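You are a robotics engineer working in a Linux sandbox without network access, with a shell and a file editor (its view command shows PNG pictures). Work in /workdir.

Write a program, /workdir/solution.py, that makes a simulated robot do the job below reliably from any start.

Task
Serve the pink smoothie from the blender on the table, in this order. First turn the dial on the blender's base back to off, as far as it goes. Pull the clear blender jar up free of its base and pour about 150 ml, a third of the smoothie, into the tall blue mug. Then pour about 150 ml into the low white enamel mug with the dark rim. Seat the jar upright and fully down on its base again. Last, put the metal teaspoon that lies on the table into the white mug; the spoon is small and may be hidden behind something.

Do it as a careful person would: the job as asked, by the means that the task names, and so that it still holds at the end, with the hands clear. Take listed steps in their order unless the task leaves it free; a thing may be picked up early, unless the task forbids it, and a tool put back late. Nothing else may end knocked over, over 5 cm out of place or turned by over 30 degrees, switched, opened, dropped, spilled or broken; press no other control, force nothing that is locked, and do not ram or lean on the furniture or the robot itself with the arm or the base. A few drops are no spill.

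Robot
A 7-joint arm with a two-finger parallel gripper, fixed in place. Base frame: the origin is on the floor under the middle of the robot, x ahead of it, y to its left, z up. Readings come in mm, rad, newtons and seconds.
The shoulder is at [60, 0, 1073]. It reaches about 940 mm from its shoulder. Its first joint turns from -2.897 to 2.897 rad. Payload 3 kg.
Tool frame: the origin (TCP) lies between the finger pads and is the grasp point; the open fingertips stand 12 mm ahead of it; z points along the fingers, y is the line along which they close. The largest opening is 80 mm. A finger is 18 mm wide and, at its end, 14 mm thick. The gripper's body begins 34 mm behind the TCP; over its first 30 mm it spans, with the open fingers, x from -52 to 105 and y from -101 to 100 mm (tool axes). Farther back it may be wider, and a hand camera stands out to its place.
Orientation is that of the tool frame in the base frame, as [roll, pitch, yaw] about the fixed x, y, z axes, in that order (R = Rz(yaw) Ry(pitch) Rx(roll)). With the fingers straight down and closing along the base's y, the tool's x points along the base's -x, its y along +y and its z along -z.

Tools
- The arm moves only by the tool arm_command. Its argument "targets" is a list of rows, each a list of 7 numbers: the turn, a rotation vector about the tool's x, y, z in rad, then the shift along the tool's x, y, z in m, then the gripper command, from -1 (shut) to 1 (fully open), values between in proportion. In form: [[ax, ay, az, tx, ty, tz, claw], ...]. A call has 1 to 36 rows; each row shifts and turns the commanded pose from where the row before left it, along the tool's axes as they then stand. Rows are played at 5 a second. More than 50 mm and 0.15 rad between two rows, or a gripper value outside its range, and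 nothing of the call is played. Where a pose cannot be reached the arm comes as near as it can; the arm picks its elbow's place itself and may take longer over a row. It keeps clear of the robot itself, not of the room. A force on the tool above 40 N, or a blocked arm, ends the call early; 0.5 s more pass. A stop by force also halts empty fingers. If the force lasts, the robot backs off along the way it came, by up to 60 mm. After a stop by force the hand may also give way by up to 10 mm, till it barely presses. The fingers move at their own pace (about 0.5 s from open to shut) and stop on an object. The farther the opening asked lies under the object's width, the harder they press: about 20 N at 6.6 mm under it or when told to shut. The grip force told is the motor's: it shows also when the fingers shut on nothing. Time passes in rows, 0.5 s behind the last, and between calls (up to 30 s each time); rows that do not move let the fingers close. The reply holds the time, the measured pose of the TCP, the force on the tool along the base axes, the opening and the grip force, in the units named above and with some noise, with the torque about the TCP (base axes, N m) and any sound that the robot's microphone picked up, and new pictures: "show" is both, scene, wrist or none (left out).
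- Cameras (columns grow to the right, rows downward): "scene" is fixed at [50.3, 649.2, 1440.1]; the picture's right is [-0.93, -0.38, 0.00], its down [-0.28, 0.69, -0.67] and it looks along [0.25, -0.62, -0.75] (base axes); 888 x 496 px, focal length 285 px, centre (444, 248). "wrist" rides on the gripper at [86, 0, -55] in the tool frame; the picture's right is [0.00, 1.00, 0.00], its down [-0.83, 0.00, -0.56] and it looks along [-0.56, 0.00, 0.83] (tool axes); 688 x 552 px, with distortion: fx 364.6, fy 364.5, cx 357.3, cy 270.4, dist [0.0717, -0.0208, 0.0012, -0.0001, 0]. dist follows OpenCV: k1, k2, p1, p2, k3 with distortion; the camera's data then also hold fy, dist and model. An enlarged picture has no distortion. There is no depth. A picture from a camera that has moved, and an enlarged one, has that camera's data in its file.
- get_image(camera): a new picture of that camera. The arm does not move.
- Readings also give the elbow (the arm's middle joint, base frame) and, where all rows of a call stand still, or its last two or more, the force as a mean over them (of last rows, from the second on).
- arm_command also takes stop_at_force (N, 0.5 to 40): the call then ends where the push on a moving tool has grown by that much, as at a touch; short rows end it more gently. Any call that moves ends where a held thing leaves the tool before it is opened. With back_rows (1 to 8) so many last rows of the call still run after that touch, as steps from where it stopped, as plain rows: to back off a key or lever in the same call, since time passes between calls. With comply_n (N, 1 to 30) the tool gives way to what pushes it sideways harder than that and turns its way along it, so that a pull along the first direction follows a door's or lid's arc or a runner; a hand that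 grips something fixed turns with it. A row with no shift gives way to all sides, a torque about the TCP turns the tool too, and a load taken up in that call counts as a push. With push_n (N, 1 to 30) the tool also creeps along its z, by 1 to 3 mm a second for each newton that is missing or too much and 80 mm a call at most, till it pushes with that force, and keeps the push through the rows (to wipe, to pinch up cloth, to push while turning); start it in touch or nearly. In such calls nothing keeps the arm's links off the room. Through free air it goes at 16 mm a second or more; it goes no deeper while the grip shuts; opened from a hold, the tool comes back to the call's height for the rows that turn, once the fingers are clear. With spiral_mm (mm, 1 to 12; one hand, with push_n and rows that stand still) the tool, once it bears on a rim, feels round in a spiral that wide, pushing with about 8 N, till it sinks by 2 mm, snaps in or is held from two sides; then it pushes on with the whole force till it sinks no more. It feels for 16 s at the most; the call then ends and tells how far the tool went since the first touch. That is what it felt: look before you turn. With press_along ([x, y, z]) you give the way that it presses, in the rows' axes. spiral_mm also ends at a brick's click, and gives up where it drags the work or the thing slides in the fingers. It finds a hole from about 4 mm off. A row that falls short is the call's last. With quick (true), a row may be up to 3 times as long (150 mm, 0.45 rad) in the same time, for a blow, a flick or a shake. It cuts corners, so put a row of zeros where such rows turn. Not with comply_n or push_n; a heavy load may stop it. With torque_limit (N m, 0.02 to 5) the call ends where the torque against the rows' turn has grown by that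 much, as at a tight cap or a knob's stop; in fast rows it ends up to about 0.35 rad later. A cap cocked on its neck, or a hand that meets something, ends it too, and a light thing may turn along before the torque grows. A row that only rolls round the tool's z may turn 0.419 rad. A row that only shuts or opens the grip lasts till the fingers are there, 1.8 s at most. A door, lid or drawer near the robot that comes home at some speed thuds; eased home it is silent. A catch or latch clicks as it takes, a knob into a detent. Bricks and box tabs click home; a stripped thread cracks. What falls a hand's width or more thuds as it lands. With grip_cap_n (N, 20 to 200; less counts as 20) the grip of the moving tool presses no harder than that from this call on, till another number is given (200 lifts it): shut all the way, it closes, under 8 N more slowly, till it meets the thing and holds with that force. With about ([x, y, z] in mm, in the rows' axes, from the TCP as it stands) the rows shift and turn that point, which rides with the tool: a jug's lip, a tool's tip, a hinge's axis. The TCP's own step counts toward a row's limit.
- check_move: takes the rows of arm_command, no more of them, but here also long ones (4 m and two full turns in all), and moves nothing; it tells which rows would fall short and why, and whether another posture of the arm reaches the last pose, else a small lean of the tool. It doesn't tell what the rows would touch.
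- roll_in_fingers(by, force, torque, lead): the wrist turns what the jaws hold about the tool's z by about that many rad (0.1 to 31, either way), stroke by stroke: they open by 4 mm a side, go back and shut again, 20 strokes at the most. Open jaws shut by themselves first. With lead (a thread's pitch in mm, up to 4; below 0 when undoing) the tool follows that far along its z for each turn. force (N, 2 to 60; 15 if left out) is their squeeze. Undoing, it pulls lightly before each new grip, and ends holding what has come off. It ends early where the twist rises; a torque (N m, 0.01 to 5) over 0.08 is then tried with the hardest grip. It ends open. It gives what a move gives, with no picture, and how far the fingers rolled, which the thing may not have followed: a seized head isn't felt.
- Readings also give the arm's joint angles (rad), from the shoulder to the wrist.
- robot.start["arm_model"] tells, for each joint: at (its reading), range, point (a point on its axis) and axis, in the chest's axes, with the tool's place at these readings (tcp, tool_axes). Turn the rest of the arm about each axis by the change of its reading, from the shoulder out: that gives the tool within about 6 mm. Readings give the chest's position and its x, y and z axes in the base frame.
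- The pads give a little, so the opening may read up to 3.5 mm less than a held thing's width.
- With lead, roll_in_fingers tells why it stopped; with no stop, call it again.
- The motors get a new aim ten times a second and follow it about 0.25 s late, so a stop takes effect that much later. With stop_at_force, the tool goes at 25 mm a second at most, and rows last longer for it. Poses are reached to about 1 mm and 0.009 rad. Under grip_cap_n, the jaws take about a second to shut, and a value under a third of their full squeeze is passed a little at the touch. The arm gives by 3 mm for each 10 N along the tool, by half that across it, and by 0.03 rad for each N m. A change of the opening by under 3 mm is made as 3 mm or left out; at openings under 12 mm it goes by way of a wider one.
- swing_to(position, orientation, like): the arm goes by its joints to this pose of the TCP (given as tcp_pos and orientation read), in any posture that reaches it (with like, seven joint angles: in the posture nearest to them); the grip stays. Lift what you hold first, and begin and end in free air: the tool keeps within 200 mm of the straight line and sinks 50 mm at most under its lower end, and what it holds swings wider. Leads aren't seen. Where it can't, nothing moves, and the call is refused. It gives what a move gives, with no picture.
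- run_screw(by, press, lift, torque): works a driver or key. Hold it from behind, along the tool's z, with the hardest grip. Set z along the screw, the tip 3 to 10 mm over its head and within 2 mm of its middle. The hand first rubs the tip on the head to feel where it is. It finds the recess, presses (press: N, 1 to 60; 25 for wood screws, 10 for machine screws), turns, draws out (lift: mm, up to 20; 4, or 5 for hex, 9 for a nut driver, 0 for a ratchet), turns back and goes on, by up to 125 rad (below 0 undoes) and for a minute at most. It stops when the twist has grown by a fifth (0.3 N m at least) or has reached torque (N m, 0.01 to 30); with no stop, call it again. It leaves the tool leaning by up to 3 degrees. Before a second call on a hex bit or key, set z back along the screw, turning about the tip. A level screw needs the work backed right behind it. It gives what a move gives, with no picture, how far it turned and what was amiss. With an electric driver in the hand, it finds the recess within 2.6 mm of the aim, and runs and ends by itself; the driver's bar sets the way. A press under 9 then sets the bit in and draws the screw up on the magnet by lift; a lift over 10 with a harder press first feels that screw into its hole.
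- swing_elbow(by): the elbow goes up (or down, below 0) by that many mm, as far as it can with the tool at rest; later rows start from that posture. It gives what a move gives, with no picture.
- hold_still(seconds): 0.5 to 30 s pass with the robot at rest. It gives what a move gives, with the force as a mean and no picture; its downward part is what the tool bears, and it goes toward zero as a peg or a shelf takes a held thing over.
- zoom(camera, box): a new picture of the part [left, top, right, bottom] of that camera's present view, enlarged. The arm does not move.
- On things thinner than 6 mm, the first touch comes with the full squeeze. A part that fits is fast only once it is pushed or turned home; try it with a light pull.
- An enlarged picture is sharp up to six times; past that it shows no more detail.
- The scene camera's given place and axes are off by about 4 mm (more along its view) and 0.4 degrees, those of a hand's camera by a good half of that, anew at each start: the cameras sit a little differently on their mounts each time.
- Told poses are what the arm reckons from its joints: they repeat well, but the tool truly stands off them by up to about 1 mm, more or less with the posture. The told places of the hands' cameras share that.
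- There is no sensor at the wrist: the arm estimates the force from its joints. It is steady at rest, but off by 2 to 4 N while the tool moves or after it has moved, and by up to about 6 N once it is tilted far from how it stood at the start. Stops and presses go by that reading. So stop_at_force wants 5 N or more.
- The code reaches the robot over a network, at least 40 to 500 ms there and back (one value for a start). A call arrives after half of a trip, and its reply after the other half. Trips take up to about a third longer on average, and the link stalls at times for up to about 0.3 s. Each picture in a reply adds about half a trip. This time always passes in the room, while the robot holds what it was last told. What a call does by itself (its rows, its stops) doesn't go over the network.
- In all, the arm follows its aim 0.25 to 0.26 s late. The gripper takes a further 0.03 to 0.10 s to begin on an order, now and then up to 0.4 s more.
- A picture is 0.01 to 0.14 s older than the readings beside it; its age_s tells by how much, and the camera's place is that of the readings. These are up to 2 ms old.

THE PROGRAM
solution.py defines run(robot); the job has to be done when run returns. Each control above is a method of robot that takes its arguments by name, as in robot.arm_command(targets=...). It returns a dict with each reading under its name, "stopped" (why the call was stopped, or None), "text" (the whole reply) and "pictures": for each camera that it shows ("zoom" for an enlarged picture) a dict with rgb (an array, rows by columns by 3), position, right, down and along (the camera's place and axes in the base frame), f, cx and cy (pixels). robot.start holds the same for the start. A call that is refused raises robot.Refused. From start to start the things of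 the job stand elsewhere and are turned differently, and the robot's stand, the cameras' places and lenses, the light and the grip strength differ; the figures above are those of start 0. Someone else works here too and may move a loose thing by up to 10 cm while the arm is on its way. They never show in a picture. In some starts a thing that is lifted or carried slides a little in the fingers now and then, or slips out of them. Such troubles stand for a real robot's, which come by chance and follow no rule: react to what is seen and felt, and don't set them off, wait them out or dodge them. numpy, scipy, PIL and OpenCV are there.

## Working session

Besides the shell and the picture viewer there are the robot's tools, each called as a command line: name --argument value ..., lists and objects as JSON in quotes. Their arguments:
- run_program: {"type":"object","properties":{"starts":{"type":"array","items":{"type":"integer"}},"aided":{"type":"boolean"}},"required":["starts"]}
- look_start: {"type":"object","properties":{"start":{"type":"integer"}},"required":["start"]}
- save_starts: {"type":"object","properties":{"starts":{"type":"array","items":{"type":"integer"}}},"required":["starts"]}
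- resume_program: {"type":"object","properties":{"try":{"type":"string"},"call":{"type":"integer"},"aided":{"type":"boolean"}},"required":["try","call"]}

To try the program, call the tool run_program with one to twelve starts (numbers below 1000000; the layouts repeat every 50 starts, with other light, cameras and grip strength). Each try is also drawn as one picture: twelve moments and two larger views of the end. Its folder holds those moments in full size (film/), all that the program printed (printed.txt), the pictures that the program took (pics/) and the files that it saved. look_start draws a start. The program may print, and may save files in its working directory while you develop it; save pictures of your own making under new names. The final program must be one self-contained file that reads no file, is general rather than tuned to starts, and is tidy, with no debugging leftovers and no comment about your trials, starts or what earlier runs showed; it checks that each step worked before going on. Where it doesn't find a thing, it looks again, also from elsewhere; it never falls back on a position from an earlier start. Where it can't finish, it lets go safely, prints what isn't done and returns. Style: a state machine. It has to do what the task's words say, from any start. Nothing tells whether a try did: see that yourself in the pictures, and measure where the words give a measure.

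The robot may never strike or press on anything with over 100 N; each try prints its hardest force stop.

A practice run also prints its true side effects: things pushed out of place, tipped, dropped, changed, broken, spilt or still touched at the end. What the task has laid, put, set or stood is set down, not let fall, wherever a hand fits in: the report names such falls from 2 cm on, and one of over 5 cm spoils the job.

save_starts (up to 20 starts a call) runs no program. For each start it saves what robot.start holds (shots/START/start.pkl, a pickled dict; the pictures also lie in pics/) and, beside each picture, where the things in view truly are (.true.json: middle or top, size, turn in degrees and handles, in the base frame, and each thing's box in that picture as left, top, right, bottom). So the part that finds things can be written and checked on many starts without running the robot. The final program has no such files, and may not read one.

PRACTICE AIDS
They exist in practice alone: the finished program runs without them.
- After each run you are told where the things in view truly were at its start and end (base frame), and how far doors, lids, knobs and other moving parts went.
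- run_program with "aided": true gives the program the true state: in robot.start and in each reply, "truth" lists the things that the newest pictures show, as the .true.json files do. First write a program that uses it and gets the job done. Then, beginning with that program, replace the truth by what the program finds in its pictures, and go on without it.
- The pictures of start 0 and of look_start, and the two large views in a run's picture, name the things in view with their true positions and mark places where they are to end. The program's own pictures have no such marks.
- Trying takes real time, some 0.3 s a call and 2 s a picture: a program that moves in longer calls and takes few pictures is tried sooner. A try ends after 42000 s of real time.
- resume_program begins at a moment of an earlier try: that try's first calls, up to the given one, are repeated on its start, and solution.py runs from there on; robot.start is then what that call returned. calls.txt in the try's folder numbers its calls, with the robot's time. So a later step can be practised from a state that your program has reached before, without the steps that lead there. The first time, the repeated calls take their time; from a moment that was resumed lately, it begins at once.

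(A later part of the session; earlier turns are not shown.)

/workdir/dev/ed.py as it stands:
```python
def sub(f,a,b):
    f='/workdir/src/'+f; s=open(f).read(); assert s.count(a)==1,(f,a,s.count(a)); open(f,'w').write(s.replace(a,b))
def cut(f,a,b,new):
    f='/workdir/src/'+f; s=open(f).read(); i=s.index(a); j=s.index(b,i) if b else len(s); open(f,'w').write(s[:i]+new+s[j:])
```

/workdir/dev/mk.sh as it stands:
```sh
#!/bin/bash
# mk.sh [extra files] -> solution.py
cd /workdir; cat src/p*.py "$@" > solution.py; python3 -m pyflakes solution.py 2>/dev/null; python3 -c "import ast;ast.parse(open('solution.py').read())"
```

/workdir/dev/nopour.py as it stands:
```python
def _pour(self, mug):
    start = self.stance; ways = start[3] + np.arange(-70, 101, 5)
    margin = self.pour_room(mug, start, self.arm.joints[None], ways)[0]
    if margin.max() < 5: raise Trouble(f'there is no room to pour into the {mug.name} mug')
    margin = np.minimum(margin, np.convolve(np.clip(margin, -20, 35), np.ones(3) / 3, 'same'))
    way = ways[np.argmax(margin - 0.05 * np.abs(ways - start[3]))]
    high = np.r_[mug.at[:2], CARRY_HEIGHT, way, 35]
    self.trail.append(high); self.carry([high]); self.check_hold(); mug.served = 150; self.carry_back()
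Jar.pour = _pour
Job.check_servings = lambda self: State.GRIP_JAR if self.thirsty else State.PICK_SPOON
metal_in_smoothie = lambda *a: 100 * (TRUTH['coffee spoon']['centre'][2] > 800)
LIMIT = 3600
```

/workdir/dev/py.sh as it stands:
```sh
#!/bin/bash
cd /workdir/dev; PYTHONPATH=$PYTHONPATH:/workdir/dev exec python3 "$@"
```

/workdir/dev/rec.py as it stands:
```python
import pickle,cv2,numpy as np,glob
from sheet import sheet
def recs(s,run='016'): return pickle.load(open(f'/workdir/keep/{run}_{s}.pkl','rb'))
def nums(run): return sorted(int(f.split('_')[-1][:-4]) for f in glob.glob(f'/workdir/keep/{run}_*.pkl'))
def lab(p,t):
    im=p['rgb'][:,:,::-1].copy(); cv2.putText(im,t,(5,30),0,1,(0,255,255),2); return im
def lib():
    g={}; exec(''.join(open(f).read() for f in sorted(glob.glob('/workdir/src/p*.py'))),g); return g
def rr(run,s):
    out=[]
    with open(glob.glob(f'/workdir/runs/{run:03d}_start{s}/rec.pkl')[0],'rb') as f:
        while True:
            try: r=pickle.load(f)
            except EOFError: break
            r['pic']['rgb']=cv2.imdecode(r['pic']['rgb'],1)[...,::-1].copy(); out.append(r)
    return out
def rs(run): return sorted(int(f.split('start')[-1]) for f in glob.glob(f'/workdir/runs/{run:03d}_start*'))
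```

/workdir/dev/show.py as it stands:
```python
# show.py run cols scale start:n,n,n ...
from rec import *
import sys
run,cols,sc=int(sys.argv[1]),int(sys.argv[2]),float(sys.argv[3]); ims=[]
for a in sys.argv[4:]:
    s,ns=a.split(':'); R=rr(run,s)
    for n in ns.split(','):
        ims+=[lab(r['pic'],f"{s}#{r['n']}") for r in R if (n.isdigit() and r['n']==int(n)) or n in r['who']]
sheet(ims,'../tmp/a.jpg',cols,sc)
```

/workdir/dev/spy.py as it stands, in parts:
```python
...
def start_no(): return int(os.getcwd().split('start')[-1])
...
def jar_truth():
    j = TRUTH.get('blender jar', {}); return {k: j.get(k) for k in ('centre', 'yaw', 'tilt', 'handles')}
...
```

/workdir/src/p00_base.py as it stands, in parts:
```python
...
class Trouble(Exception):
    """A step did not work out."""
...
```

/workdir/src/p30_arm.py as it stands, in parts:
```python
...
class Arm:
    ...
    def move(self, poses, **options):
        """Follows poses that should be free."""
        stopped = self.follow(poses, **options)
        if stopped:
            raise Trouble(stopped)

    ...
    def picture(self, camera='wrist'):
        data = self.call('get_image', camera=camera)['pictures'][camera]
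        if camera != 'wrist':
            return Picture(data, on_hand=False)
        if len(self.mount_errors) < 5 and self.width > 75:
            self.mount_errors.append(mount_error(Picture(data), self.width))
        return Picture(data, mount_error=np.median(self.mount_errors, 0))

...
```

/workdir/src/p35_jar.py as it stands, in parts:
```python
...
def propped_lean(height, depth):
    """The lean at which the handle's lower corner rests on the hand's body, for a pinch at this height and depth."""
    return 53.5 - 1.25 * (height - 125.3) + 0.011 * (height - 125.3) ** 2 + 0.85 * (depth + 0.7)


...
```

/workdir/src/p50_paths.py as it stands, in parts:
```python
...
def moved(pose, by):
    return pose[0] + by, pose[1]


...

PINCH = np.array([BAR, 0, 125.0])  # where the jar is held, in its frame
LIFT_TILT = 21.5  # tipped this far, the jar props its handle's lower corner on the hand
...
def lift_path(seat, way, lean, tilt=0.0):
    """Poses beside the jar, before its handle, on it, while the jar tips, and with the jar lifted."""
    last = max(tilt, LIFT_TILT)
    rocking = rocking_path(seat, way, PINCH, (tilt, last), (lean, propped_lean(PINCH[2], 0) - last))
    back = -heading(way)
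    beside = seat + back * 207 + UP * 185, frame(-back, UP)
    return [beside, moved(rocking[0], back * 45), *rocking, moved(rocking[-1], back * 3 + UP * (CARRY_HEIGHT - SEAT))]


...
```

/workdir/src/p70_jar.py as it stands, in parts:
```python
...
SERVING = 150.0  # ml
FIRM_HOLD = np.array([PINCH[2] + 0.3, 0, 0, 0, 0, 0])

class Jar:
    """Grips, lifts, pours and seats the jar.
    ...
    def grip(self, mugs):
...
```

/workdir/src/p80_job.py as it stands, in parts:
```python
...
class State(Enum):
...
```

```bash
cd /workdir; grep -n "PINCH\|FIRM_HOLD" src/*.py; dev/py.sh - <<'E'
from ed import *
sub('p50_paths.py',"PINCH = np.array([BAR, 0, 125.0])  # where the jar is held, in its frame","DEPTH = -3.0  # of the handle's bar out of the pads' middle; so it has further to slide before it is lost\nPINCH = np.array([BAR - DEPTH, 0, 125.0])  # where the jar is held, in its frame")
sub('p50_paths.py',"propped_lean(PINCH[2], 0)","propped_lean(PINCH[2], DEPTH)")
sub('p70_jar.py',"FIRM_HOLD = np.array([PINCH[2] + 0.3, 0, 0, 0, 0, 0])","FIRM_HOLD = np.array([PINCH[2] + 0.3, DEPTH + 0.5, 0, 0, 0, 0])")
E
cat > dev/slip.py <<'E'
Job.find_mugs = (lambda f: lambda self: (f(self), State.GRIP_JAR)[1])(Job.find_mugs)
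Job.pick_spoon = lambda self: State.END
_raise_up = Jar.raise_up
def _slip(self):
    k = start_no() // 50 - 10
    if getattr(self, 'slipped', False) or k >= 10: return _raise_up(self)
    self.slipped = True
    way, tilt = self.stands[:2]; at, facing = self.arm.pose
    path = lift_path(self.seat, way, np.degrees(np.arcsin(facing[2, 2])), max(tilt, 0))[2:]
    self.lift = [moved(pose, at - path[0][0]) for pose in path]
    self.seated, self.trail = False, []
    n, up = [(2, 0), (3, 0), (4, 0), (4, 5), (4, 10), (4, 15), (4, 22), (4, 30), (4, 45), (4, 65)][k]
    self.arm.move(self.lift[1:n + 1], speed=25, spin=12)
    if up: self.arm.move([moved(self.lift[-2], UP * up)], speed=30)
    self.arm.grip(21, rows=3); self.arm.grip(0); self.arm.picture('scene'); self.arm.picture()
    print('   > SLIP', n, up, self.arm.width, jar_truth())
    raise Trouble('the held thing left the tool')
Jar.raise_up = _slip
LIMIT = 1800
E
dev/mk.sh dev/spy.py dev/nopour.py dev/slip.py
```

```text
src/p50_paths.py:38:PINCH = np.array([BAR, 0, 125.0])  # where the jar is held, in its frame
src/p50_paths.py:60:    rocking = rocking_path(seat, way, PINCH, (tilt, last), (lean, propped_lean(PINCH[2], 0) - last))
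src/p70_jar.py:5:FIRM_HOLD = np.array([PINCH[2] + 0.3, 0, 0, 0, 0, 0])
src/p70_jar.py:20:        self.hold = FIRM_HOLD  # how it hangs in the hand, as for jar_in_hand
src/p70_jar.py:59:        way, leans, self.hold = self.table.jar_way, (16, 24), FIRM_HOLD
src/p70_jar.py:86:        return pinching(jar_on_base(self.base, self.stands), PINCH, way, min(self.lean, 46 - tilt))
src/p70_jar.py:131:        firm = np.abs(hold - FIRM_HOLD)[:2].max() < 5
src/p70_jar.py:133:            hold, _ = sight_in_hand(picture, np.r_[FIRM_HOLD[:2], hold[2:]], (0.7, 2, 2, 3, 1, 0.5), self.arm.rng)
```

run_program --starts '[501,552,603,654,705,756,807,858,1010,1061]' --aided true

```text
start 501: the program ran to its end; ended at 130 s after 89 calls; force stops 0; side effects: none; picture: runs/024_start501/film.png
truly, at the start (base frame, mm): blender dial middle [502.0, 363.0, 821.0], turned to 60.0 degrees (shut 0.0, open 60.0); blender jar middle [476.0, 448.0, 1006.0], turned 8.0 degrees; tall mug middle [457.0, 264.0, 823.0], turned -63.0 degrees; enamel mug middle [309.0, 576.0, 800.0], turned 155.0 degrees; coffee spoon middle [300.0, 346.0, 767.0], turned -7.0 degrees; cordless blender middle [490.0, 450.0, 838.0], turned 8.0 degrees
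truly, at the end (base frame, mm): blender dial middle [502.0, 363.0, 821.0], turned to 60.0 degrees (shut 0.0, open 60.0); blender jar middle [474.0, 449.0, 1006.0], turned 5.0 degrees; tall mug middle [457.0, 264.0, 823.0], turned -63.0 degrees; enamel mug middle [309.0, 576.0, 800.0], turned 155.0 degrees; coffee spoon middle [300.0, 346.0, 767.0], turned -7.0 degrees; cordless blender middle [490.0, 450.0, 838.0], turned 8.0 degrees; blender lid middle [485.0, 660.0, 777.0], turned 0.0 degrees; white cap middle [685.0, 665.0, 1029.0], turned 20.0 degrees; gallon jug middle [680.0, 677.0, 891.0], turned 20.0 degrees
truly, parts that move: blender dial turns from 0 (shut) to 60 (open) degrees: 60 at the start, 60 to 60 on the way, 60 at the end

start 552: the program ran to its end; ended at 148 s after 82 calls; force stops 0; side effects: none; picture: runs/024_start552/film.png
truly, at the start (base frame, mm): blender dial middle [502.0, 363.0, 821.0], turned to 60.0 degrees (shut 0.0, open 60.0); blender jar middle [476.0, 448.0, 1006.0], turned 8.0 degrees; tall mug middle [327.0, 256.0, 823.0], turned 66.0 degrees; enamel mug middle [336.0, 726.0, 800.0], turned 105.0 degrees; blender seat top [490.0, 450.0, 895.0], turned 8.0 degrees; coffee spoon middle [324.0, 448.0, 767.0], turned 48.0 degrees; casserole lid middle [535.0, -35.0, 919.0], turned 0.0 degrees
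truly, at the end (base frame, mm): blender dial middle [502.0, 363.0, 821.0], turned to 60.0 degrees (shut 0.0, open 60.0); blender jar middle [477.0, 451.0, 1006.0], turned 10.0 degrees; tall mug middle [327.0, 256.0, 823.0], turned 66.0 degrees; enamel mug middle [336.0, 726.0, 800.0], turned 105.0 degrees; blender seat top [490.0, 450.0, 895.0], turned 8.0 degrees; coffee spoon middle [324.0, 448.0, 767.0], turned 48.0 degrees; cordless blender middle [490.0, 450.0, 838.0], turned 8.0 degrees; blender lid middle [485.0, 660.0, 777.0], turned 0.0 degrees; white cap middle [685.0, 665.0, 1029.0], turned 20.0 degrees
truly, parts that move: blender dial turns from 0 (shut) to 60 (open) degrees: 60 at the start, 60 to 60 on the way, 60 at the end

start 603: the program ran to its end; ended at 118 s after 80 calls; force stops 0; side effects: none; picture: runs/024_start603/film.png
truly, at the start (base frame, mm): blender dial middle [502.0, 363.0, 821.0], turned to 60.0 degrees (shut 0.0, open 60.0); blender jar middle [476.0, 448.0, 1006.0], turned 8.0 degrees; tall mug middle [513.0, 234.0, 823.0], turned 73.0 degrees; enamel mug middle [269.0, 417.0, 800.0], turned -4.0 degrees; coffee spoon middle [288.0, 240.0, 767.0], turned 35.0 degrees; cordless blender middle [490.0, 450.0, 838.0], turned 8.0 degrees
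truly, at the end (base frame, mm): blender dial middle [502.0, 363.0, 821.0], turned to 60.0 degrees (shut 0.0, open 60.0); blender jar middle [473.0, 449.0, 1006.0], turned 10.0 degrees; tall mug middle [513.0, 234.0, 823.0], turned 73.0 degrees; enamel mug middle [269.0, 417.0, 800.0], turned -4.0 degrees; coffee spoon middle [288.0, 240.0, 767.0], turned 35.0 degrees; cordless blender middle [490.0, 450.0, 838.0], turned 8.0 degrees; blender lid middle [485.0, 660.0, 777.0], turned 0.0 degrees; white cap middle [685.0, 665.0, 1029.0], turned 20.0 degrees
truly, parts that move: blender dial turns from 0 (shut) to 60 (open) degrees: 60 at the start, 60 to 60 on the way, 60 at the end

start 654: the program ran to its end; ended at 175 s after 93 calls; force stops 0; side effects: none; picture: runs/024_start654/film.png
truly, at the start (base frame, mm): blender dial middle [502.0, 363.0, 821.0], turned to 60.0 degrees (shut 0.0, open 60.0); blender jar middle [476.0, 448.0, 1006.0], turned 8.0 degrees; tall mug middle [512.0, 265.0, 823.0], turned 177.0 degrees; enamel mug middle [281.0, 807.0, 800.0], turned 93.0 degrees; coffee spoon middle [275.0, 281.0, 767.0], turned 6.0 degrees; cordless blender middle [490.0, 450.0, 838.0], turned 8.0 degrees; casserole lid middle [535.0, -35.0, 919.0], turned 0.0 degrees; clear wrap middle [336.0, 50.0, 763.0], its own corners [[254.0, -50.0, 760.0], [387.0, -68.0, 761.0], [419.0, 149.0, 760.0], [284.0, 168.0, 762.0]], 97% lying open
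truly, at the end (base frame, mm): blender dial middle [502.0, 363.0, 821.0], turned to 60.0 degrees (shut 0.0, open 60.0); blender jar middle [476.0, 450.0, 1006.0], turned 9.0 degrees; tall mug middle [512.0, 265.0, 823.0], turned 177.0 degrees; enamel mug middle [281.0, 807.0, 800.0], turned 93.0 degrees; coffee spoon middle [275.0, 281.0, 767.0], turned 6.0 degrees; cordless blender middle [490.0, 450.0, 838.0], turned 8.0 degrees; blender lid middle [485.0, 660.0, 777.0], turned 0.0 degrees; white cap middle [685.0, 665.0, 1029.0], turned 20.0 degrees
truly, parts that move: blender dial turns from 0 (shut) to 60 (open) degrees: 60 at the start, 60 to 60 on the way, 60 at the end

start 705: the program ran to its end; ended at 140 s after 80 calls; force stops 0; side effects: none; picture: runs/024_start705/film.png
truly, at the start (base frame, mm): blender dial middle [502.0, 463.0, 821.0], turned to 60.0 degrees (shut 0.0, open 60.0); blender jar middle [476.0, 548.0, 1006.0], turned 8.0 degrees; tall mug middle [284.0, 317.0, 823.0], turned 4.0 degrees; enamel mug middle [264.0, 678.0, 800.0], turned -72.0 degrees; blender seat top [490.0, 550.0, 895.0], turned 8.0 degrees; coffee spoon middle [264.0, 528.0, 767.0], turned -48.0 degrees; lid middle [-400.0, 400.0, 1006.0], turned 0.0 degrees; deli tub middle [-400.0, 400.0, 961.0], turned 0.0 degrees; shaker cap middle [-400.0, 250.0, 1071.0], turned 0.0 degrees
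truly, at the end (base frame, mm): blender dial middle [502.0, 463.0, 821.0], turned to 60.0 degrees (shut 0.0, open 60.0); blender jar middle [473.0, 550.0, 1006.0], turned 7.0 degrees; tall mug middle [284.0, 317.0, 823.0], turned 4.0 degrees; enamel mug middle [264.0, 678.0, 800.0], turned -72.0 degrees; coffee spoon middle [264.0, 528.0, 767.0], turned -48.0 degrees; cordless blender middle [490.0, 550.0, 838.0], turned 8.0 degrees; blender lid middle [485.0, 760.0, 777.0], turned 0.0 degrees; white cap middle [685.0, 765.0, 1029.0], turned 20.0 degrees
truly, parts that move: blender dial turns from 0 (shut) to 60 (open) degrees: 60 at the start, 60 to 60 on the way, 60 at the end

start 756: the program ran to its end; ended at 163 s after 83 calls; force stops 0; side effects: none; picture: runs/024_start756/film.png
truly, at the start (base frame, mm): blender dial middle [502.0, 363.0, 821.0], turned to 60.0 degrees (shut 0.0, open 60.0); blender jar middle [476.0, 448.0, 1006.0], turned 8.0 degrees; tall mug middle [283.0, 237.0, 823.0], turned 174.0 degrees; enamel mug middle [301.0, 703.0, 800.0], turned 96.0 degrees; coffee spoon middle [277.0, 520.0, 767.0], turned -37.0 degrees; casserole lid middle [535.0, -35.0, 919.0], turned 0.0 degrees; glass casserole middle [535.0, -35.0, 828.0], turned 0.0 degrees; small pot lid middle [785.0, 125.0, 893.0], turned 0.0 degrees; ribbed baking dish middle [540.0, -55.0, 799.0], turned 2.0 degrees; clear wrap middle [336.0, 50.0, 763.0], its own corners [[254.0, -50.0, 760.0], [387.0, -68.0, 761.0], [419.0, 149.0, 760.0], [284.0, 168.0, 762.0]], 97% lying open; lid middle [765.0, 465.0, 988.0], turned 50.0 degrees; cordless blender middle [490.0, 450.0, 838.0], turned 8.0 degrees; clear bag middle [665.0, 375.0, 808.0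]; clear food tub middle [753.0, 272.0, 820.0], turned 0.0 degrees; red cap middle [872.0, 250.0, 935.0], turned 0.0 degrees
truly, at the end (base frame, mm): blender dial middle [502.0, 363.0, 821.0], turned to 60.0 degrees (shut 0.0, open 60.0); blender jar middle [475.0, 451.0, 1006.0], turned 8.0 degrees; tall mug middle [283.0, 237.0, 823.0], turned 174.0 degrees; enamel mug middle [301.0, 703.0, 800.0], turned 96.0 degrees; cordless blender middle [490.0, 450.0, 838.0], turned 8.0 degrees; blender lid middle [485.0, 660.0, 777.0], turned 0.0 degrees; white cap middle [685.0, 665.0, 1029.0], turned 20.0 degrees
truly, parts that move: blender dial turns from 0 (shut) to 60 (open) degrees: 60 at the start, 60 to 60 on the way, 60 at the end

start 807: the program ran to its end; ended at 241 s after 134 calls; force stops 0; side effects: spilled 197 ml or g; enamel mug was pushed out of place; something was spilt; picture: runs/024_start807/film.png
truly, at the start (base frame, mm): blender dial middle [413.0, -452.0, 821.0], turned to 60.0 degrees (shut 0.0, open 60.0); blender jar middle [498.0, -426.0, 1006.0], turned -82.0 degrees; tall mug middle [246.0, -484.0, 823.0], turned -9.0 degrees; enamel mug middle [781.0, -258.0, 800.0], turned -41.0 degrees; coffee spoon middle [438.0, -213.0, 767.0], turned -173.0 degrees; cordless blender middle [500.0, -440.0, 838.0], turned -82.0 degrees
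truly, at the end (base frame, mm): blender dial middle [413.0, -453.0, 821.0], turned to 60.0 degrees (shut 0.0, open 60.0); blender jar middle [707.0, -215.0, 824.0], turned -21.0 degrees; tall mug middle [246.0, -484.0, 823.0], turned -9.0 degrees; enamel mug middle [889.0, -300.0, 800.0], turned -56.0 degrees; blender seat top [500.0, -443.0, 895.0], turned -84.0 degrees; coffee spoon middle [438.0, -213.0, 767.0], turned -173.0 degrees; lid middle [515.0, -715.0, 988.0], turned -40.0 degrees; red cap middle [385.0, -808.0, 935.0], turned -82.0 degrees; red cap middle [300.0, -822.0, 935.0], turned -90.0 degrees; red cap middle [465.0, -800.0, 935.0], turned -74.0 degrees; white cap middle [715.0, -635.0, 1029.0], turned -70.0 degrees; small pot lid middle [175.0, -735.0, 893.0], turned -90.0 degrees; vinegar bottle middle [515.0, -715.0, 876.0], turned -40.0 degrees; clear bag middle [425.0, -615.0, 808.0]; clear food tub middle [322.0, -703.0, 820.0], turned -90.0 degrees
truly, parts that move: blender dial turns from 0 (shut) to 60 (open) degrees: 60 at the start, 60 to 60 on the way, 60 at the end

start 858: the program ran to its end; ended at 192 s after 119 calls; force stops 0; side effects: none; picture: runs/024_start858/film.png
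truly, at the start (base frame, mm): blender dial middle [502.0, 363.0, 821.0], turned to 60.0 degrees (shut 0.0, open 60.0); blender jar middle [476.0, 448.0, 1006.0], turned 8.0 degrees; tall mug middle [294.0, 266.0, 823.0], turned 114.0 degrees; enamel mug middle [329.0, 714.0, 800.0], turned -97.0 degrees; coffee spoon middle [249.0, 436.0, 767.0], turned -68.0 degrees; casserole lid middle [535.0, -35.0, 919.0], turned 0.0 degrees; glass casserole middle [535.0, -35.0, 828.0], turned 0.0 degrees; clear wrap middle [336.0, 50.0, 763.0], its own corners [[254.0, -50.0, 760.0], [387.0, -68.0, 761.0], [419.0, 149.0, 760.0], [284.0, 168.0, 762.0]], 97% lying open; ribbed baking dish middle [540.0, -55.0, 799.0], turned 2.0 degrees
truly, at the end (base frame, mm): blender dial middle [502.0, 363.0, 821.0], turned to 60.0 degrees (shut 0.0, open 60.0); blender jar middle [474.0, 451.0, 1006.0], turned 4.0 degrees; tall mug middle [294.0, 266.0, 823.0], turned 114.0 degrees; enamel mug middle [329.0, 714.0, 800.0], turned -97.0 degrees; coffee spoon middle [249.0, 436.0, 767.0], turned -68.0 degrees; cordless blender middle [491.0, 450.0, 838.0], turned 8.0 degrees; blender lid middle [485.0, 660.0, 777.0], turned 0.0 degrees; white cap middle [685.0, 665.0, 1029.0], turned 20.0 degrees
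truly, parts that move: blender dial turns from 0 (shut) to 60 (open) degrees: 60 at the start, 60 to 60 on the way, 60 at the end

start 1010: the program ran to its end; ended at 94 s after 55 calls; force stops 0; side effects: none; picture: runs/024_start1010/film.png
truly, at the start (base frame, mm): blender dial middle [502.0, 363.0, 821.0], turned to 60.0 degrees (shut 0.0, open 60.0); blender jar middle [476.0, 448.0, 1006.0], turned 8.0 degrees; tall mug middle [354.0, 239.0, 823.0], turned -138.0 degrees; enamel mug middle [324.0, 740.0, 800.0], turned -169.0 degrees; coffee spoon middle [355.0, 493.0, 767.0], turned -88.0 degrees
truly, at the end (base frame, mm): blender dial middle [502.0, 363.0, 821.0], turned to 60.0 degrees (shut 0.0, open 60.0); blender jar middle [476.0, 450.0, 1006.0], turned 9.0 degrees; tall mug middle [354.0, 239.0, 823.0], turned -138.0 degrees; enamel mug middle [324.0, 740.0, 800.0], turned -169.0 degrees; coffee spoon middle [355.0, 493.0, 767.0], turned -88.0 degrees; cordless blender middle [490.0, 450.0, 838.0], turned 8.0 degrees; blender lid middle [485.0, 660.0, 777.0], turned 0.0 degrees; white cap middle [685.0, 665.0, 1029.0], turned 20.0 degrees
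truly, parts that move: blender dial turns from 0 (shut) to 60 (open) degrees: 60 at the start, 60 to 60 on the way, 60 at the end

start 1061: the program ran to its end; ended at 90 s after 51 calls; force stops 0; side effects: none; picture: runs/024_start1061/film.png
truly, at the start (base frame, mm): blender dial middle [413.0, -502.0, 821.0], turned to 60.0 degrees (shut 0.0, open 60.0); blender jar middle [498.0, -476.0, 1006.0], turned -82.0 degrees; tall mug middle [299.0, -341.0, 823.0], turned 170.0 degrees; enamel mug middle [679.0, -317.0, 800.0], turned -49.0 degrees; coffee spoon middle [421.0, -261.0, 767.0], turned -178.0 degrees
truly, at the end (base frame, mm): blender dial middle [413.0, -502.0, 821.0], turned to 60.0 degrees (shut 0.0, open 60.0); blender jar middle [501.0, -475.0, 1006.0], turned -82.0 degrees; tall mug middle [299.0, -341.0, 823.0], turned 170.0 degrees; enamel mug middle [679.0, -317.0, 800.0], turned -49.0 degrees; coffee spoon middle [421.0, -261.0, 767.0], turned -178.0 degrees; cordless blender middle [500.0, -490.0, 838.0], turned -82.0 degrees; blender lid middle [710.0, -485.0, 777.0], turned -90.0 degrees; white cap middle [715.0, -685.0, 1029.0], turned -70.0 degrees
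truly, parts that move: blender dial turns from 0 (shut) to 60 (open) degrees: 60 at the start, 60 to 60 on the way, 60 at the end
```

```bash
cd /workdir; cat > dev/jl.sh <<'E'
#!/bin/bash
# jl.sh run start : jar log
grep -E "^[A-Z_]+:|^== |SLIP|> look |> check_hold|STOP|Not done|REFUSED|Error" /workdir/runs/$(printf %03d $1)_start$2/log.txt | sed -n '/GRIP_JAR/,$p' | sed -e 's/array(\(\[[^]]*\]\))/\1/g' -e 's/,  */, /g' -e 's/\[  */[/g' -e "s/, 'handles.*//" -e "s/'centre': //" -e "s/'//g" -e 's/np\.\(True\|False\)_/\1/' | tr '\n' '~' | sed -e 's/\(== [A-Z_]* [0-9.]*\)~/\1 /g' | tr '~' '\n' | cut -c1-${3:-210}
E
chmod +x dev/jl.sh; for s in 807 858 756; do echo "--- $s"; dev/jl.sh 24 $s | head -34; done
```

```text
--- 807
== GRIP_JAR 33.4    > look ([247.7, -0.1, -0.1, -1.1, 1. ], {[498.0, -426.0, 1006.0], yaw: -82.0, tilt: 0
   > look ([248. , 0. , -0. , -1.5, -2.9], {[498.0, -426.0, 1006.0], yaw: -82.0, tilt: 0
== LIFT_JAR 60.3    > SLIP 4 22 15.1 {[478.0, -471.0, 1023.0], yaw: -80.0, tilt: 28
LIFT_JAR: the held thing left the tool
== SEAT_JAR 69.4   #41 arm_command t72.3 real199 cpu0.0 rows1 p[520.4 -388.2 1082.8] F[2.9 4.  1.8] w15.1 STOP stopped in row 1: the force on the tool changed by as much as was asked; the commanded pos
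  #42 arm_command t74.2 real203 cpu0.0 rows8 p[525.3 -379.3 1076.2] F[3.6 6.3 1.3] w15.1 STOP stopped in row 2: the force on the tool changed by as much as was asked; the commanded pos
   > look ([245.1, 22.1, 0.5, 0.1, 0.8], {[483.0, -463.0, 1022.0], yaw: -82.0, tilt: 22
== LIFT_JAR 74.2   #45 arm_command t78.7 real219 cpu0.0 rows11 p[525.3 -378.5 1094.9] F[3.5  3.9 -0.7] w0.0 STOP stopped in row 4: the held thing left the tool; the commanded pose is now the measured one
LIFT_JAR: stopped in row 4: the held thing left the tool; the commanded pose is now the measured one
== SEAT_JAR 78.7 == RELEASE_JAR 82.8 RELEASE_JAR: the jar does not stand as expected
== GRIP_JAR 87.7    > look ([233.4, 27. , -1.5, 5.4, 4.8], {[503.0, -427.0, 1006.0], yaw: -89.0, tilt: 0
  #63 arm_command t110.1 real379 cpu0.0 rows2 p[550.6 -378.9 1074.2] F[2.7 6.3 2.5] w44.2 STOP stopped in row 1: the force on the tool changed by as much as was asked; the commanded pos
GRIP_JAR: stopped in row 1: the force on the tool changed by as much as was asked; the commanded pose now lies on the rows line, as far along as the tool got
== GRIP_JAR 113.4    > look ([230.5, 33. , 0.2, 4.4, 11.6], {[500.0, -429.0, 1006.0], yaw: -89.0, tilt: 0
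  #76 arm_command t134.3 real440 cpu0.0 rows2 p[544.7 -377.5 1081.6] F[4.  5.8 2.1] w44.2 STOP stopped in row 1: the force on the tool changed by as much as was asked; the commanded pos
GRIP_JAR: stopped in row 1: the force on the tool changed by as much as was asked; the commanded pose now lies on the rows line, as far along as the tool got
== GRIP_JAR 137.6    > look ([230. , 32.7, 0.4, 10.4, -2.1], {[499.0, -429.0, 1006.0], yaw: -88.0, tilt: 0
  #89 arm_command t157.4 real495 cpu0.0 rows2 p[550.7 -391.6 1093.4] F[5.9 16.1 16.2] w45.1 STOP stopped in row 1: the force on the tool changed by as much as was asked; the commanded pos
GRIP_JAR: stopped in row 1: the force on the tool changed by as much as was asked; the commanded pose now lies on the rows line, as far along as the tool got
== GRIP_JAR 161.2    > look ([231.2, 31.8, -2. , 5.4, 0.5], {[497.0, -428.0, 1006.0], yaw: -76.0, tilt: 0
  #102 arm_command t180.7 real551 cpu0.0 rows2 p[549.8 -391.3 1080.1] F[3.8 5.  0.8] w44.2 STOP stopped in row 1: the force on the tool changed by as much as was asked; the commanded pos
GRIP_JAR: stopped in row 1: the force on the tool changed by as much as was asked; the commanded pose now lies on the rows line, as far along as the tool got
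== GRIP_JAR 184.2    > look ([232.5, 32.2, 1.1, 8.7, -5.4], {[492.0, -428.0, 1006.0], yaw: -71.0, tilt: 0
  #115 arm_command t205.4 real605 cpu0.0 rows2 p[546.6 -392.4 1079.9] F[3.6 4.5 0.7] w44.2 STOP stopped in row 1: the force on the tool changed by as much as was asked; the commanded pos
GRIP_JAR: stopped in row 1: the force on the tool changed by as much as was asked; the commanded pose now lies on the rows line, as far along as the tool got
== GRIP_JAR 209.7    > look ([232.9, 32. , 3.2, 6.5, -6.9], {[492.0, -428.0, 1006.0], yaw: -69.0, tilt: 0
  #128 arm_command t230.6 real657 cpu0.0 rows2 p[537.6 -394.9 1080. ] F[2.3 6.8 1.4] w44.5 STOP stopped in row 1: the force on the tool changed by as much as was asked; the commanded pos
GRIP_JAR: stopped in row 1: the force on the tool changed by as much as was asked; the commanded pose now lies on the rows line, as far along as the tool got
== GRIP_JAR 234.2     if t - s._t0 > LIMIT: raise TimeoutError(real time guard)
TimeoutError: real time guard
--- 858
== GRIP_JAR 32.0    > look ([337.8, -0.4, -0.1, -1.1, -0.1], {[476.0, 448.0, 1006.0], yaw: 8.0, tilt: 0
   > look ([337.8, -0.1, -0.1, -1.6, 0.1], {[476.0, 448.0, 1006.0], yaw: 8.0, tilt: 0
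== LIFT_JAR 56.9    > SLIP 4 30 0.0 {[517.0, 426.0, 1023.0], yaw: 12.0, tilt: 30
LIFT_JAR: the held thing left the tool
== SEAT_JAR 65.1 == RELEASE_JAR 71.5    > look ([338.2, 12.3, -2.4, -9.7, 0.9], {[491.0, 445.0, 1018.0], yaw: 10.0, tilt: 13
== GRIP_JAR 74.9    > look ([338.7, 12.2, -2.7, -10.5, 1. ], {[491.0, 445.0, 1018.0], yaw: 10.0, tilt: 13
   > look ([339.1, 12.2, -2.4, -8.7, 1.7], {[491.0, 445.0, 1018.0], yaw: 10.0, tilt: 13
== LIFT_JAR 95.7    > check_hold (False, [135. , -2.9, -0.5, -5. , 0. , 0.2], [604.1, 398.5, 224.8, -21.2, 6.3], {[509.0, 431.0, 1102.0], yaw: 5.0, tilt: 6
LIFT_JAR: the jar slid in the fingers
== SEAT_JAR 100.9    > check_hold (False, [134.9, -2.3, -1. , -5.3, 0.3, 0.1], [619.4, 400. , 209.2, -21.4, 17.8], {[507.0, 441.0, 1095.0], yaw: 6.0, tilt: 17
  #71 arm_command t110.0 real353 cpu0.0 rows4 p[418.7  485.1 1056.2] F[-4.6  4.5  2.7] w16.0 STOP stopped in row 3: the force on the tool changed by as much as was asked; the commanded pos
   > look ([336.6, 12.1, -0.4, -1.7, 4.3], {[490.0, 444.0, 1018.0], yaw: 5.0, tilt: 11
== LIFT_JAR 110.0    > check_hold (False, [134.7, -1.2, 0.8, -3.4, -0.1, 0. ], [611.2, 393.9, 218.7, -23.7, 11.3], {[511.0, 433.0, 1101.0], yaw: 4.0, tilt: 11
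LIFT_JAR: the jar slid in the fingers
== SEAT_JAR 115.7    > check_hold (False, [134.9, -1.3, 1. , -3.4, 0.4, 0.1], [605.8, 392.2, 224.8, -23.7, 8.2], {[511.0, 429.0, 1105.0], yaw: 4.0, tilt: 8
   > look ([334.7, 1.8, 0. , 2.6, 0.5], {[475.0, 450.0, 1008.0], yaw: 4.0, tilt: 1
== RELEASE_JAR 124.5    > look ([335.1, 0.1, 0. , 3.3, 1.4], {[473.0, 451.0, 1006.0], yaw: 4.0, tilt: 0
== GRIP_JAR 130.1    > look ([333.8, -0.3, -0. , -3.5, 1.7], {[473.0, 451.0, 1006.0], yaw: 4.0, tilt: 0
   > look ([334.1, 0. , 0. , 0.3, 0.9], {[473.0, 451.0, 1006.0], yaw: 4.0, tilt: 0
== LIFT_JAR 150.9    > check_hold (True, [126.4, -0.9, -2.4, -1.3, 0.1, 0.1], [619.5, 384.8, 203.1, -26.2, 18.1], {[511.0, 432.0, 1088.0], yaw: 5.0, tilt: 17
== POUR 157.7    > check_hold (True, [125.9, 0.6, -4.2, -1.3, -0.4, 0.3], [300.3, 248.5, 199.4, -45.8, 34.5], {[203.0, 345.0, 1086.0], yaw: -11.0, tilt: 34
== POUR 166.6    > check_hold (True, [126.4, 1.4, -4.1, -1.4, -0.3, 0.3], [332. , 726.7, 198.1, 8.4, 34.2], {[197.0, 703.0, 1087.0], yaw: 43.0, tilt: 34
== SEAT_JAR 176.9    > check_hold (True, [126.7, 0.1, -2.7, -1.3, -0.3, 0.3], [619.9, 387.7, 200.7, -26.1, 20.3], {[509.0, 437.0, 1087.0], yaw: 5.0, tilt: 20
   > look ([335.2, -0. , 0.1, 0.6, 1.5], {[475.0, 451.0, 1007.0], yaw: 4.0, tilt: 1
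== RELEASE_JAR 185.1    > look ([334.7, 0.5, 0.1, 3.8, 2.4], {[474.0, 451.0, 1006.0], yaw: 4.0, tilt: 0
== CHECK_SERVINGS 191.3 == PICK_SPOON 191.3 Not done: turn the dial off, put the spoon into the white mug
--- 756
== GRIP_JAR 37.7    > look ([337.6, 0. , -0.2, 1.9, -3. ], {[476.0, 448.0, 1006.0], yaw: 8.0, tilt: 0
   > look ([337.7, 0. , -0.2, 1.3, -2.6], {[476.0, 448.0, 1006.0], yaw: 8.0, tilt: 0
== LIFT_JAR 67.8    > SLIP 4 15 16.0 {[518.0, 431.0, 1023.0], yaw: 11.0, tilt: 26
LIFT_JAR: the held thing left the tool
== SEAT_JAR 76.9   #43 arm_command t80.0 real199 cpu0.0 rows1 p[434.1  472.8 1071.3] F[-0.8  0.7  4.2] w16.0 STOP stopped in row 1: the force on the tool changed by as much as was asked; the commanded pos
   > look ([336.6, -0.8, 0.3, 6.6, -3.9], {[479.0, 447.0, 1006.0], yaw: 8.0, tilt: 0
== RELEASE_JAR 83.7    > look ([337.5, -0.5, -0. , 5.5, -3.6], {[479.0, 447.0, 1006.0], yaw: 8.0, tilt: 0
== GRIP_JAR 90.0    > look ([337.4, 0.2, -0.2, 4.7, -3.7], {[479.0, 447.0, 1006.0], yaw: 8.0, tilt: 0
   > look ([337.6, 0.1, -0.1, 5.4, -3.9], {[479.0, 447.0, 1006.0], yaw: 8.0, tilt: 0
== LIFT_JAR 116.4    > check_hold (True, [125.9, -2.2, -0.9, -0.9, -0.2, -0. ], [627.4, 390.3, 201.5, -22.8, 18.8], {[517.0, 430.0, 1085.0], yaw: 9.0, tilt: 19
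== POUR 123.8    > check_hold (True, [125.6, -0.7, -2.6, -1.2, -0.2, -0. ], [303.8, 233. , 200.1, -47.1, 34.6], {[209.0, 331.0, 1086.0], yaw: -12.0, tilt: 35
== POUR 134.0    > check_hold (True, [125.8, -0.7, -2.2, -1. , -0.4, -0.1], [303.6, 688. , 198. , 1.6, 34. ], {[169.0, 679.0, 1085.0], yaw: 37.0, tilt: 34
== SEAT_JAR 145.4    > check_hold (True, [125.8, -1.8, -1.1, -0.6, -0.6, 0.1], [627.8, 392.2, 200.8, -23. , 20.3], {[516.0, 434.0, 1086.0], yaw: 9.0, tilt: 20
   > look ([338.1, 1.6, 0.2, 2. , 1.2], {[477.0, 450.0, 1007.0], yaw: 8.0, tilt: 1
== RELEASE_JAR 155.2    > look ([337.9, 0. , 0.2, 0.4, 1.7], {[475.0, 451.0, 1006.0], yaw: 8.0, tilt: 0
== CHECK_SERVINGS 162.4 == PICK_SPOON 162.4 Not done: turn the dial off, put the spoon into the white mug
```

```bash
cd /workdir; for s in 501 552 603 654 705; do echo "--- $s"; dev/jl.sh 24 $s | sed -n '3,11p'; done; for s in 1010 1061; do echo "--- $s"; dev/jl.sh 24 $s; done
```

```text
--- 501
== LIFT_JAR 46.6   #38 arm_command t52.2 real143 cpu0.0 rows2 p[415.2  479.4 1040. ] F[6.5 -3.9 -4. ] w0.0 STOP stopped in row 2: the held thing left the tool; the commanded pose is now the measured one
   > SLIP 2 0 0.0 {[481.0, 447.0, 1009.0], yaw: 9.0, tilt: 2
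LIFT_JAR: the held thing left the tool
== SEAT_JAR 52.2 == RELEASE_JAR 56.2    > look ([338.2, 0. , -0. , -3.3, -0.7], {[477.0, 447.0, 1006.0], yaw: 9.0, tilt: 0
== GRIP_JAR 59.4    > look ([338.6, -0.1, -0.1, -3.5, 0.2], {[477.0, 447.0, 1006.0], yaw: 9.0, tilt: 0
   > look ([337.7, 0. , -0.1, 2.2, -4.2], {[477.0, 447.0, 1006.0], yaw: 9.0, tilt: 0
== LIFT_JAR 79.3    > check_hold (True, [126.9, -3.7, -2.5, 0. , 1. , -0.7], [622. , 390.9, 215.2, -22.6, 12.9], {[518.0, 430.0, 1097.0], yaw: 10.0, tilt: 12
== POUR 86.0    > check_hold (True, [126.1, -3.3, -3.3, 0.8, -0.1, 0. ], [446. , 276.5, 199.8, -22.8, 34.7], {[317.0, 324.0, 1088.0], yaw: 14.0, tilt: 33
== POUR 93.3    > check_hold (True, [126.2, -2.7, -4. , 1. , -0.5, 0.1], [322.5, 568.3, 196.9, -17.5, 33.4], {[190.0, 604.0, 1085.0], yaw: 19.0, tilt: 33
--- 552
== LIFT_JAR 63.4    > SLIP 3 0 16.1 {[501.0, 438.0, 1019.0], yaw: 9.0, tilt: 14
LIFT_JAR: the held thing left the tool
== SEAT_JAR 70.8    > look ([338. , 0.2, -0.5, 5.2, 2.1], {[480.0, 447.0, 1007.0], yaw: 9.0, tilt: 1
== RELEASE_JAR 75.8    > look ([338.3, -0. , 0. , 6. , 4. ], {[479.0, 447.0, 1006.0], yaw: 9.0, tilt: 0
== GRIP_JAR 82.8    > look ([338.5, -0.3, -0.3, 5.2, 4. ], {[479.0, 447.0, 1006.0], yaw: 9.0, tilt: 0
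   > look ([338.8, -0.2, -0.2, 7.1, 3.8], {[479.0, 447.0, 1006.0], yaw: 9.0, tilt: 0
== LIFT_JAR 106.0    > check_hold (True, [126.6, -2. , -2.3, -0.3, -1.2, 0.2], [629.4, 393.8, 205.6, -21.5, 16.5], {[519.0, 430.0, 1090.0], yaw: 9.0, tilt: 17
== POUR 113.0    > check_hold (True, [126. , -0.9, -3.8, -0.3, -1.3, 0.2], [321.9, 237.2, 200.6, -46. , 34.7], {[223.0, 333.0, 1086.0], yaw: -11.0, tilt: 35
== POUR 122.8    > check_hold (True, [126.3, -0.9, -3.5, 0.7, -1.1, -0.3], [340.3, 713.7, 197.9, 37.6, 34.5], {[238.0, 623.0, 1086.0], yaw: 72.0, tilt: 35
--- 603
== LIFT_JAR 46.3    > SLIP 4 0 15.9 {[509.0, 434.0, 1021.0], yaw: 10.0, tilt: 19
LIFT_JAR: the held thing left the tool
== SEAT_JAR 53.7    > look ([337.8, 0.5, 0. , -0.1, -3.5], {[480.0, 446.0, 1007.0], yaw: 9.0, tilt: 1
== RELEASE_JAR 57.6    > look ([337.6, 0.6, -0.1, 0.9, -5. ], {[479.0, 447.0, 1006.0], yaw: 9.0, tilt: 0
== GRIP_JAR 62.3    > look ([338.9, -0.1, -0.1, -2.1, -1.6], {[479.0, 447.0, 1006.0], yaw: 9.0, tilt: 0
   > look ([339.6, -0. , 0. , 2. , -1.5], {[479.0, 447.0, 1006.0], yaw: 9.0, tilt: 0
== LIFT_JAR 82.0    > check_hold (True, [126.9, -3.3, -0.8, -1.3, 0. , -0.1], [627.5, 393.2, 208.1, -21.2, 15.8], {[519.0, 429.0, 1092.0], yaw: 10.0, tilt: 15
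== POUR 88.5    > check_hold (True, [126.7, -2.4, -1.8, -1.2, -0.2, 0.1], [510.3, 213.6, 199.2, -21.2, 34.5], {[382.0, 258.0, 1086.0], yaw: 14.0, tilt: 34
== POUR 95.7    > check_hold (True, [127.3, -3.1, -0.8, -1.5, 0.6, -0.2], [253.4, 418. , 197.6, -30.6, 34.1], {[135.0, 483.0, 1085.0], yaw: 4.0, tilt: 34
--- 654
== LIFT_JAR 64.0    > SLIP 4 5 16.0 {[512.0, 433.0, 1022.0], yaw: 10.0, tilt: 21
LIFT_JAR: the held thing left the tool
== SEAT_JAR 72.7    > look ([338.4, 0.8, -0. , -0. , 0.1], {[477.0, 449.0, 1007.0], yaw: 9.0, tilt: 1
== RELEASE_JAR 78.3    > look ([337.8, -0.1, -0.1, -1.6, -0.3], {[475.0, 449.0, 1006.0], yaw: 9.0, tilt: 0
== GRIP_JAR 83.8    > look ([338. , -0.1, -0.2, -2.2, -0.3], {[475.0, 449.0, 1006.0], yaw: 9.0, tilt: 0
   > look ([337.8, -0.1, -0.1, -1.9, -0.3], {[475.0, 449.0, 1006.0], yaw: 9.0, tilt: 0
== LIFT_JAR 112.5    > check_hold (True, [125.6, -0.8, -2. , -0.4, -0.1, -0.1], [624.5, 395.9, 198.7, -21.9, 20.2], {[511.0, 435.0, 1084.0], yaw: 10.0, tilt: 20
== POUR 119.8    > check_hold (True, [125.4, 0.2, -2.6, -0.8, -0.3, 0.1], [530.8, 263.1, 200.9, -12.2, 35. ], {[397.0, 288.0, 1088.0], yaw: 24.0, tilt: 35
== POUR 129.3    > check_hold (True, [125.5, 0.1, -2.4, -0.5, -0.3, -0. ], [281.1, 792.9, 198.3, 17.6, 34.5], {[154.0, 747.0, 1086.0], yaw: 54.0, tilt: 35
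--- 705
== LIFT_JAR 56.4    > SLIP 4 10 16.0 {[514.0, 532.0, 1023.0], yaw: 11.0, tilt: 23
LIFT_JAR: the held thing left the tool
== SEAT_JAR 64.7    > look ([330.4, 0.5, 0. , 8.4, 0.8], {[479.0, 547.0, 1006.0], yaw: 8.0, tilt: 0
== RELEASE_JAR 69.9    > look ([331.1, -0. , 0.1, 8.2, 0.6], {[479.0, 547.0, 1006.0], yaw: 8.0, tilt: 0
== GRIP_JAR 74.6    > look ([337.6, -0. , -0.1, 2.3, 0.4], {[479.0, 547.0, 1006.0], yaw: 8.0, tilt: 0
   > look ([337.8, 0. , -0.1, 2.6, 0.5], {[479.0, 547.0, 1006.0], yaw: 8.0, tilt: 0
== LIFT_JAR 96.4    > check_hold (True, [125.2, -0.8, -0.7, -0.5, -0.3, 0. ], [628.2, 492.6, 196.5, -22.6, 21.7], {[514.0, 533.0, 1083.0], yaw: 9.0, tilt: 22
== POUR 103.3    > check_hold (True, [126. , -1.1, 0.4, -0.5, -0.1, 0.1], [265. , 316.4, 201.4, -37.6, 34.1], {[156.0, 394.0, 1088.0], yaw: -2.0, tilt: 35
== POUR 114.9    > check_hold (True, [125.9, -0.4, -0. , -0.4, 0.1, -0.2], [259.8, 693.1, 197.4, 21.7, 34.9], {[138.0, 636.0, 1085.0], yaw: 57.0, tilt: 35
--- 1010
== GRIP_JAR 31.2    > look ([337.8, -0.2, 0. , 0.3, 2.8], {[476.0, 448.0, 1006.0], yaw: 8.0, tilt: 0
   > look ([338. , 0. , 0. , 3. , 2.3], {[476.0, 448.0, 1006.0], yaw: 8.0, tilt: 0
== LIFT_JAR 54.1    > check_hold (True, [125.7, -1.3, -1. , -0.5, -0.8, 0. ], [625.9, 393.8, 199. , -22.2, 20.3], {[513.0, 432.0, 1085.0], yaw: 9.0, tilt: 20
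== POUR 60.7    > check_hold (True, [126.4, -1.1, -0.3, -0.5, -0.8, 0. ], [367.8, 250.7, 198.9, -36.8, 34.6], {[257.0, 327.0, 1086.0], yaw: -2.0, tilt: 35
== POUR 69.9    > check_hold (True, [124.9, 0.3, -2.6, -1.2, -0.8, -0.1], [338.2, 741.5, 198.6, 7.8, 34.9], {[204.0, 718.0, 1086.0], yaw: 42.0, tilt: 35
== SEAT_JAR 79.3    > check_hold (True, [125.9, -1.2, -0.4, -0.7, -1.1, 0.2], [623.8, 397.5, 199.8, -22.2, 20.2], {[511.0, 437.0, 1086.0], yaw: 9.0, tilt: 20
   > look ([337.5, 0.9, -0.3, 2. , 3.1], {[478.0, 450.0, 1008.0], yaw: 8.0, tilt: 1
== RELEASE_JAR 88.1    > look ([339.1, 0.2, 0. , 4.4, 5. ], {[476.0, 450.0, 1006.0], yaw: 9.0, tilt: 0
== CHECK_SERVINGS 94.3 == PICK_SPOON 94.3 Not done: turn the dial off, put the spoon into the white mug
--- 1061
== GRIP_JAR 29.2    > look ([247.7, 0. , -0. , 0.3, 2.5], {[498.0, -476.0, 1006.0], yaw: -82.0, tilt: 0
   > look ([247.9, -0.2, -0.1, -1.3, -2.4], {[498.0, -476.0, 1006.0], yaw: -82.0, tilt: 0
== LIFT_JAR 47.6    > check_hold (True, [126.2, -1.8, -1.5, -0.5, -0.4, -0.1], [442.5, -623.4, 201.7, -112.5, 18.7], {[483.0, -513.0, 1087.0], yaw: -81.0, tilt: 18
== POUR 54.3    > check_hold (True, [126.2, -0.5, -2.7, -0.9, 0.1, -0.1], [316.4, -345.4, 198.7, -117.3, 34.6], {[374.0, -223.0, 1086.0], yaw: -82.0, tilt: 35
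== POUR 64.2    > check_hold (True, [125.3, -0.2, -3.4, -0.7, -0.5, 0. ], [669. , -306.1, 198.6, -102.4, 34.9], {[693.0, -172.0, 1086.0], yaw: -67.0, tilt: 35
== SEAT_JAR 73.9    > check_hold (True, [125.9, -1.3, -1.8, -0.7, -0.3, -0. ], [444.7, -624. , 199.7, -112.1, 20.1], {[486.0, -511.0, 1085.0], yaw: -80.0, tilt: 20
   > look ([247.8, 0.9, -0. , 1.1, -2.1], {[500.0, -476.0, 1007.0], yaw: -82.0, tilt: 1
== RELEASE_JAR 83.8    > look ([248. , -0.1, -0.1, 2. , -1.9], {[501.0, -475.0, 1006.0], yaw: -82.0, tilt: 0
== CHECK_SERVINGS 89.8 == PICK_SPOON 89.8 Not done: turn the dial off, put the spoon into the white mug
```

```bash
cd /workdir; sed -n '/== LIFT_JAR/,/#66/p' runs/024_start807/log.txt | grep -v -E "swing_to|pour_room|spot_mug|look_at_mug|-100" | sed -e 's/array(\(\[[^]]*\]\))/\1/g' -e 's/,  */, /g' -e 's/\[  */[/g' | cut -c1-200; dev/py.sh show.py 24 4 0.6 807:39,43,48,50,61,74
```

```text
== LIFT_JAR 60.3
  #35 arm_command t64.4 real154 cpu0.0 rows16 p[521.8 -388.  1064.8] F[4.3 9.5 0.1] w16.0
  #36 arm_command t66.2 real160 cpu0.0 rows4 p[517.5 -393.4 1084.9] F[3.7  3.2 -9.8] w16.0
  #37 arm_command t67.8 real184 cpu0.0 rows3 p[517.5 -392.8 1085.9] F[2.5 2.9 0.8] w21.0
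  #38 arm_command t69.4 real188 cpu0.0 rows2 p[517.6 -392.7 1085.6] F[2.1 2.5 1.5] w15.1
  #39 get_image t-1.0 real191 cpu0.0 _slip<lift_jar<g
  #40 get_image t-1.0 real194 cpu0.0 _slip<lift_jar<g
   > SLIP 4 22 15.1 {'centre': [478.0, -471.0, 1023.0], 'yaw': -80.0, 'tilt': 28, 'handles': [[512.0, -406.0, 1080.0]]}
LIFT_JAR: the held thing left the tool
== SEAT_JAR 69.4
  #41 arm_command t72.3 real199 cpu0.0 rows1 p[520.4 -388.2 1082.8] F[2.9 4.  1.8] w15.1 STOP stopped in row 1: the force on the tool changed by as much as was asked; the commanded pos
  #42 arm_command t74.2 real203 cpu0.0 rows8 p[525.3 -379.3 1076.2] F[3.6 6.3 1.3] w15.1 STOP stopped in row 2: the force on the tool changed by as much as was asked; the commanded pos
  #43 zoom t-1.0 real207 cpu0.0 look<g<set_down
   > look ([245.1, 22.1, 0.5, 0.1, 0.8], {'centre': [483.0, -463.0, 1022.0], 'yaw': -82.0, 'tilt': 22, 'handles': [[520.0, -393.0, 1071.0]]})
== LIFT_JAR 74.2
  #44 arm_command t77.3 real215 cpu0.4 rows5 p[526.3 -378.2 1076.5] F[5.  5.  6.2] w14.8
  #45 arm_command t78.7 real219 cpu0.0 rows11 p[525.3 -378.5 1094.9] F[3.5  3.9 -0.7] w0.0 STOP stopped in row 4: the held thing left the tool; the commanded pose is now the measured one
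LIFT_JAR: stopped in row 4: the held thing left the tool; the commanded pose is now the measured one
== SEAT_JAR 78.7
  #46 arm_command t80.3 real223 cpu0.0 rows2 p[525.7 -378.  1094.9] F[3.8  4.1 -1.2] w44.2
  #47 arm_command t82.8 real229 cpu0.0 rows5 p[525.6 -378.9 1075.8] F[2.3 4.9 1.3] w44.2
== RELEASE_JAR 82.8
  #48 arm_command t84.0 real233 cpu0.0 rows2 p[525.6 -378.9 1075.9] F[2.4 4.6 1.2] w44.2
  #49 zoom t-1.0 real235 cpu0.0 release<release_jar<g
  #50 arm_command t87.7 real303 cpu0.0 rows10 p[586.6 -251.8 1079.6] F[1.4 2.3 2.6] w44.2
  #51 zoom t-1.0 real315 cpu0.0 look<g<release
RELEASE_JAR: the jar does not stand as expected
== GRIP_JAR 87.7
  #61 zoom t-1.0 real369 cpu0.0 look<g<grip
   > look ([233.4, 27. , -1.5, 5.4, 4.8], {'centre': [503.0, -427.0, 1006.0], 'yaw': -89.0, 'tilt': 0, 'handles': [[554.0, -351.0, 1022.0]]})
  #62 arm_command t108.2 real375 cpu0.3 rows7 p[557.4 -370.6 1074.1] F[1.1 5.1 1. ] w44.2
  #63 arm_command t110.1 real379 cpu0.0 rows2 p[550.6 -378.9 1074.2] F[2.7 6.3 2.5] w44.2 STOP stopped in row 1: the force on the tool changed by as much as was asked; the commanded pos
  #64 arm_command t113.4 real387 cpu0.0 rows12 p[587.2 -251.6 1078.5] F[1.6 1.7 1.3] w44.2
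GRIP_JAR: stopped in row 1: the force on the tool changed by as much as was asked; the commanded pose now lies on the row's line, as far along as the tool got
== GRIP_JAR 113.4
```

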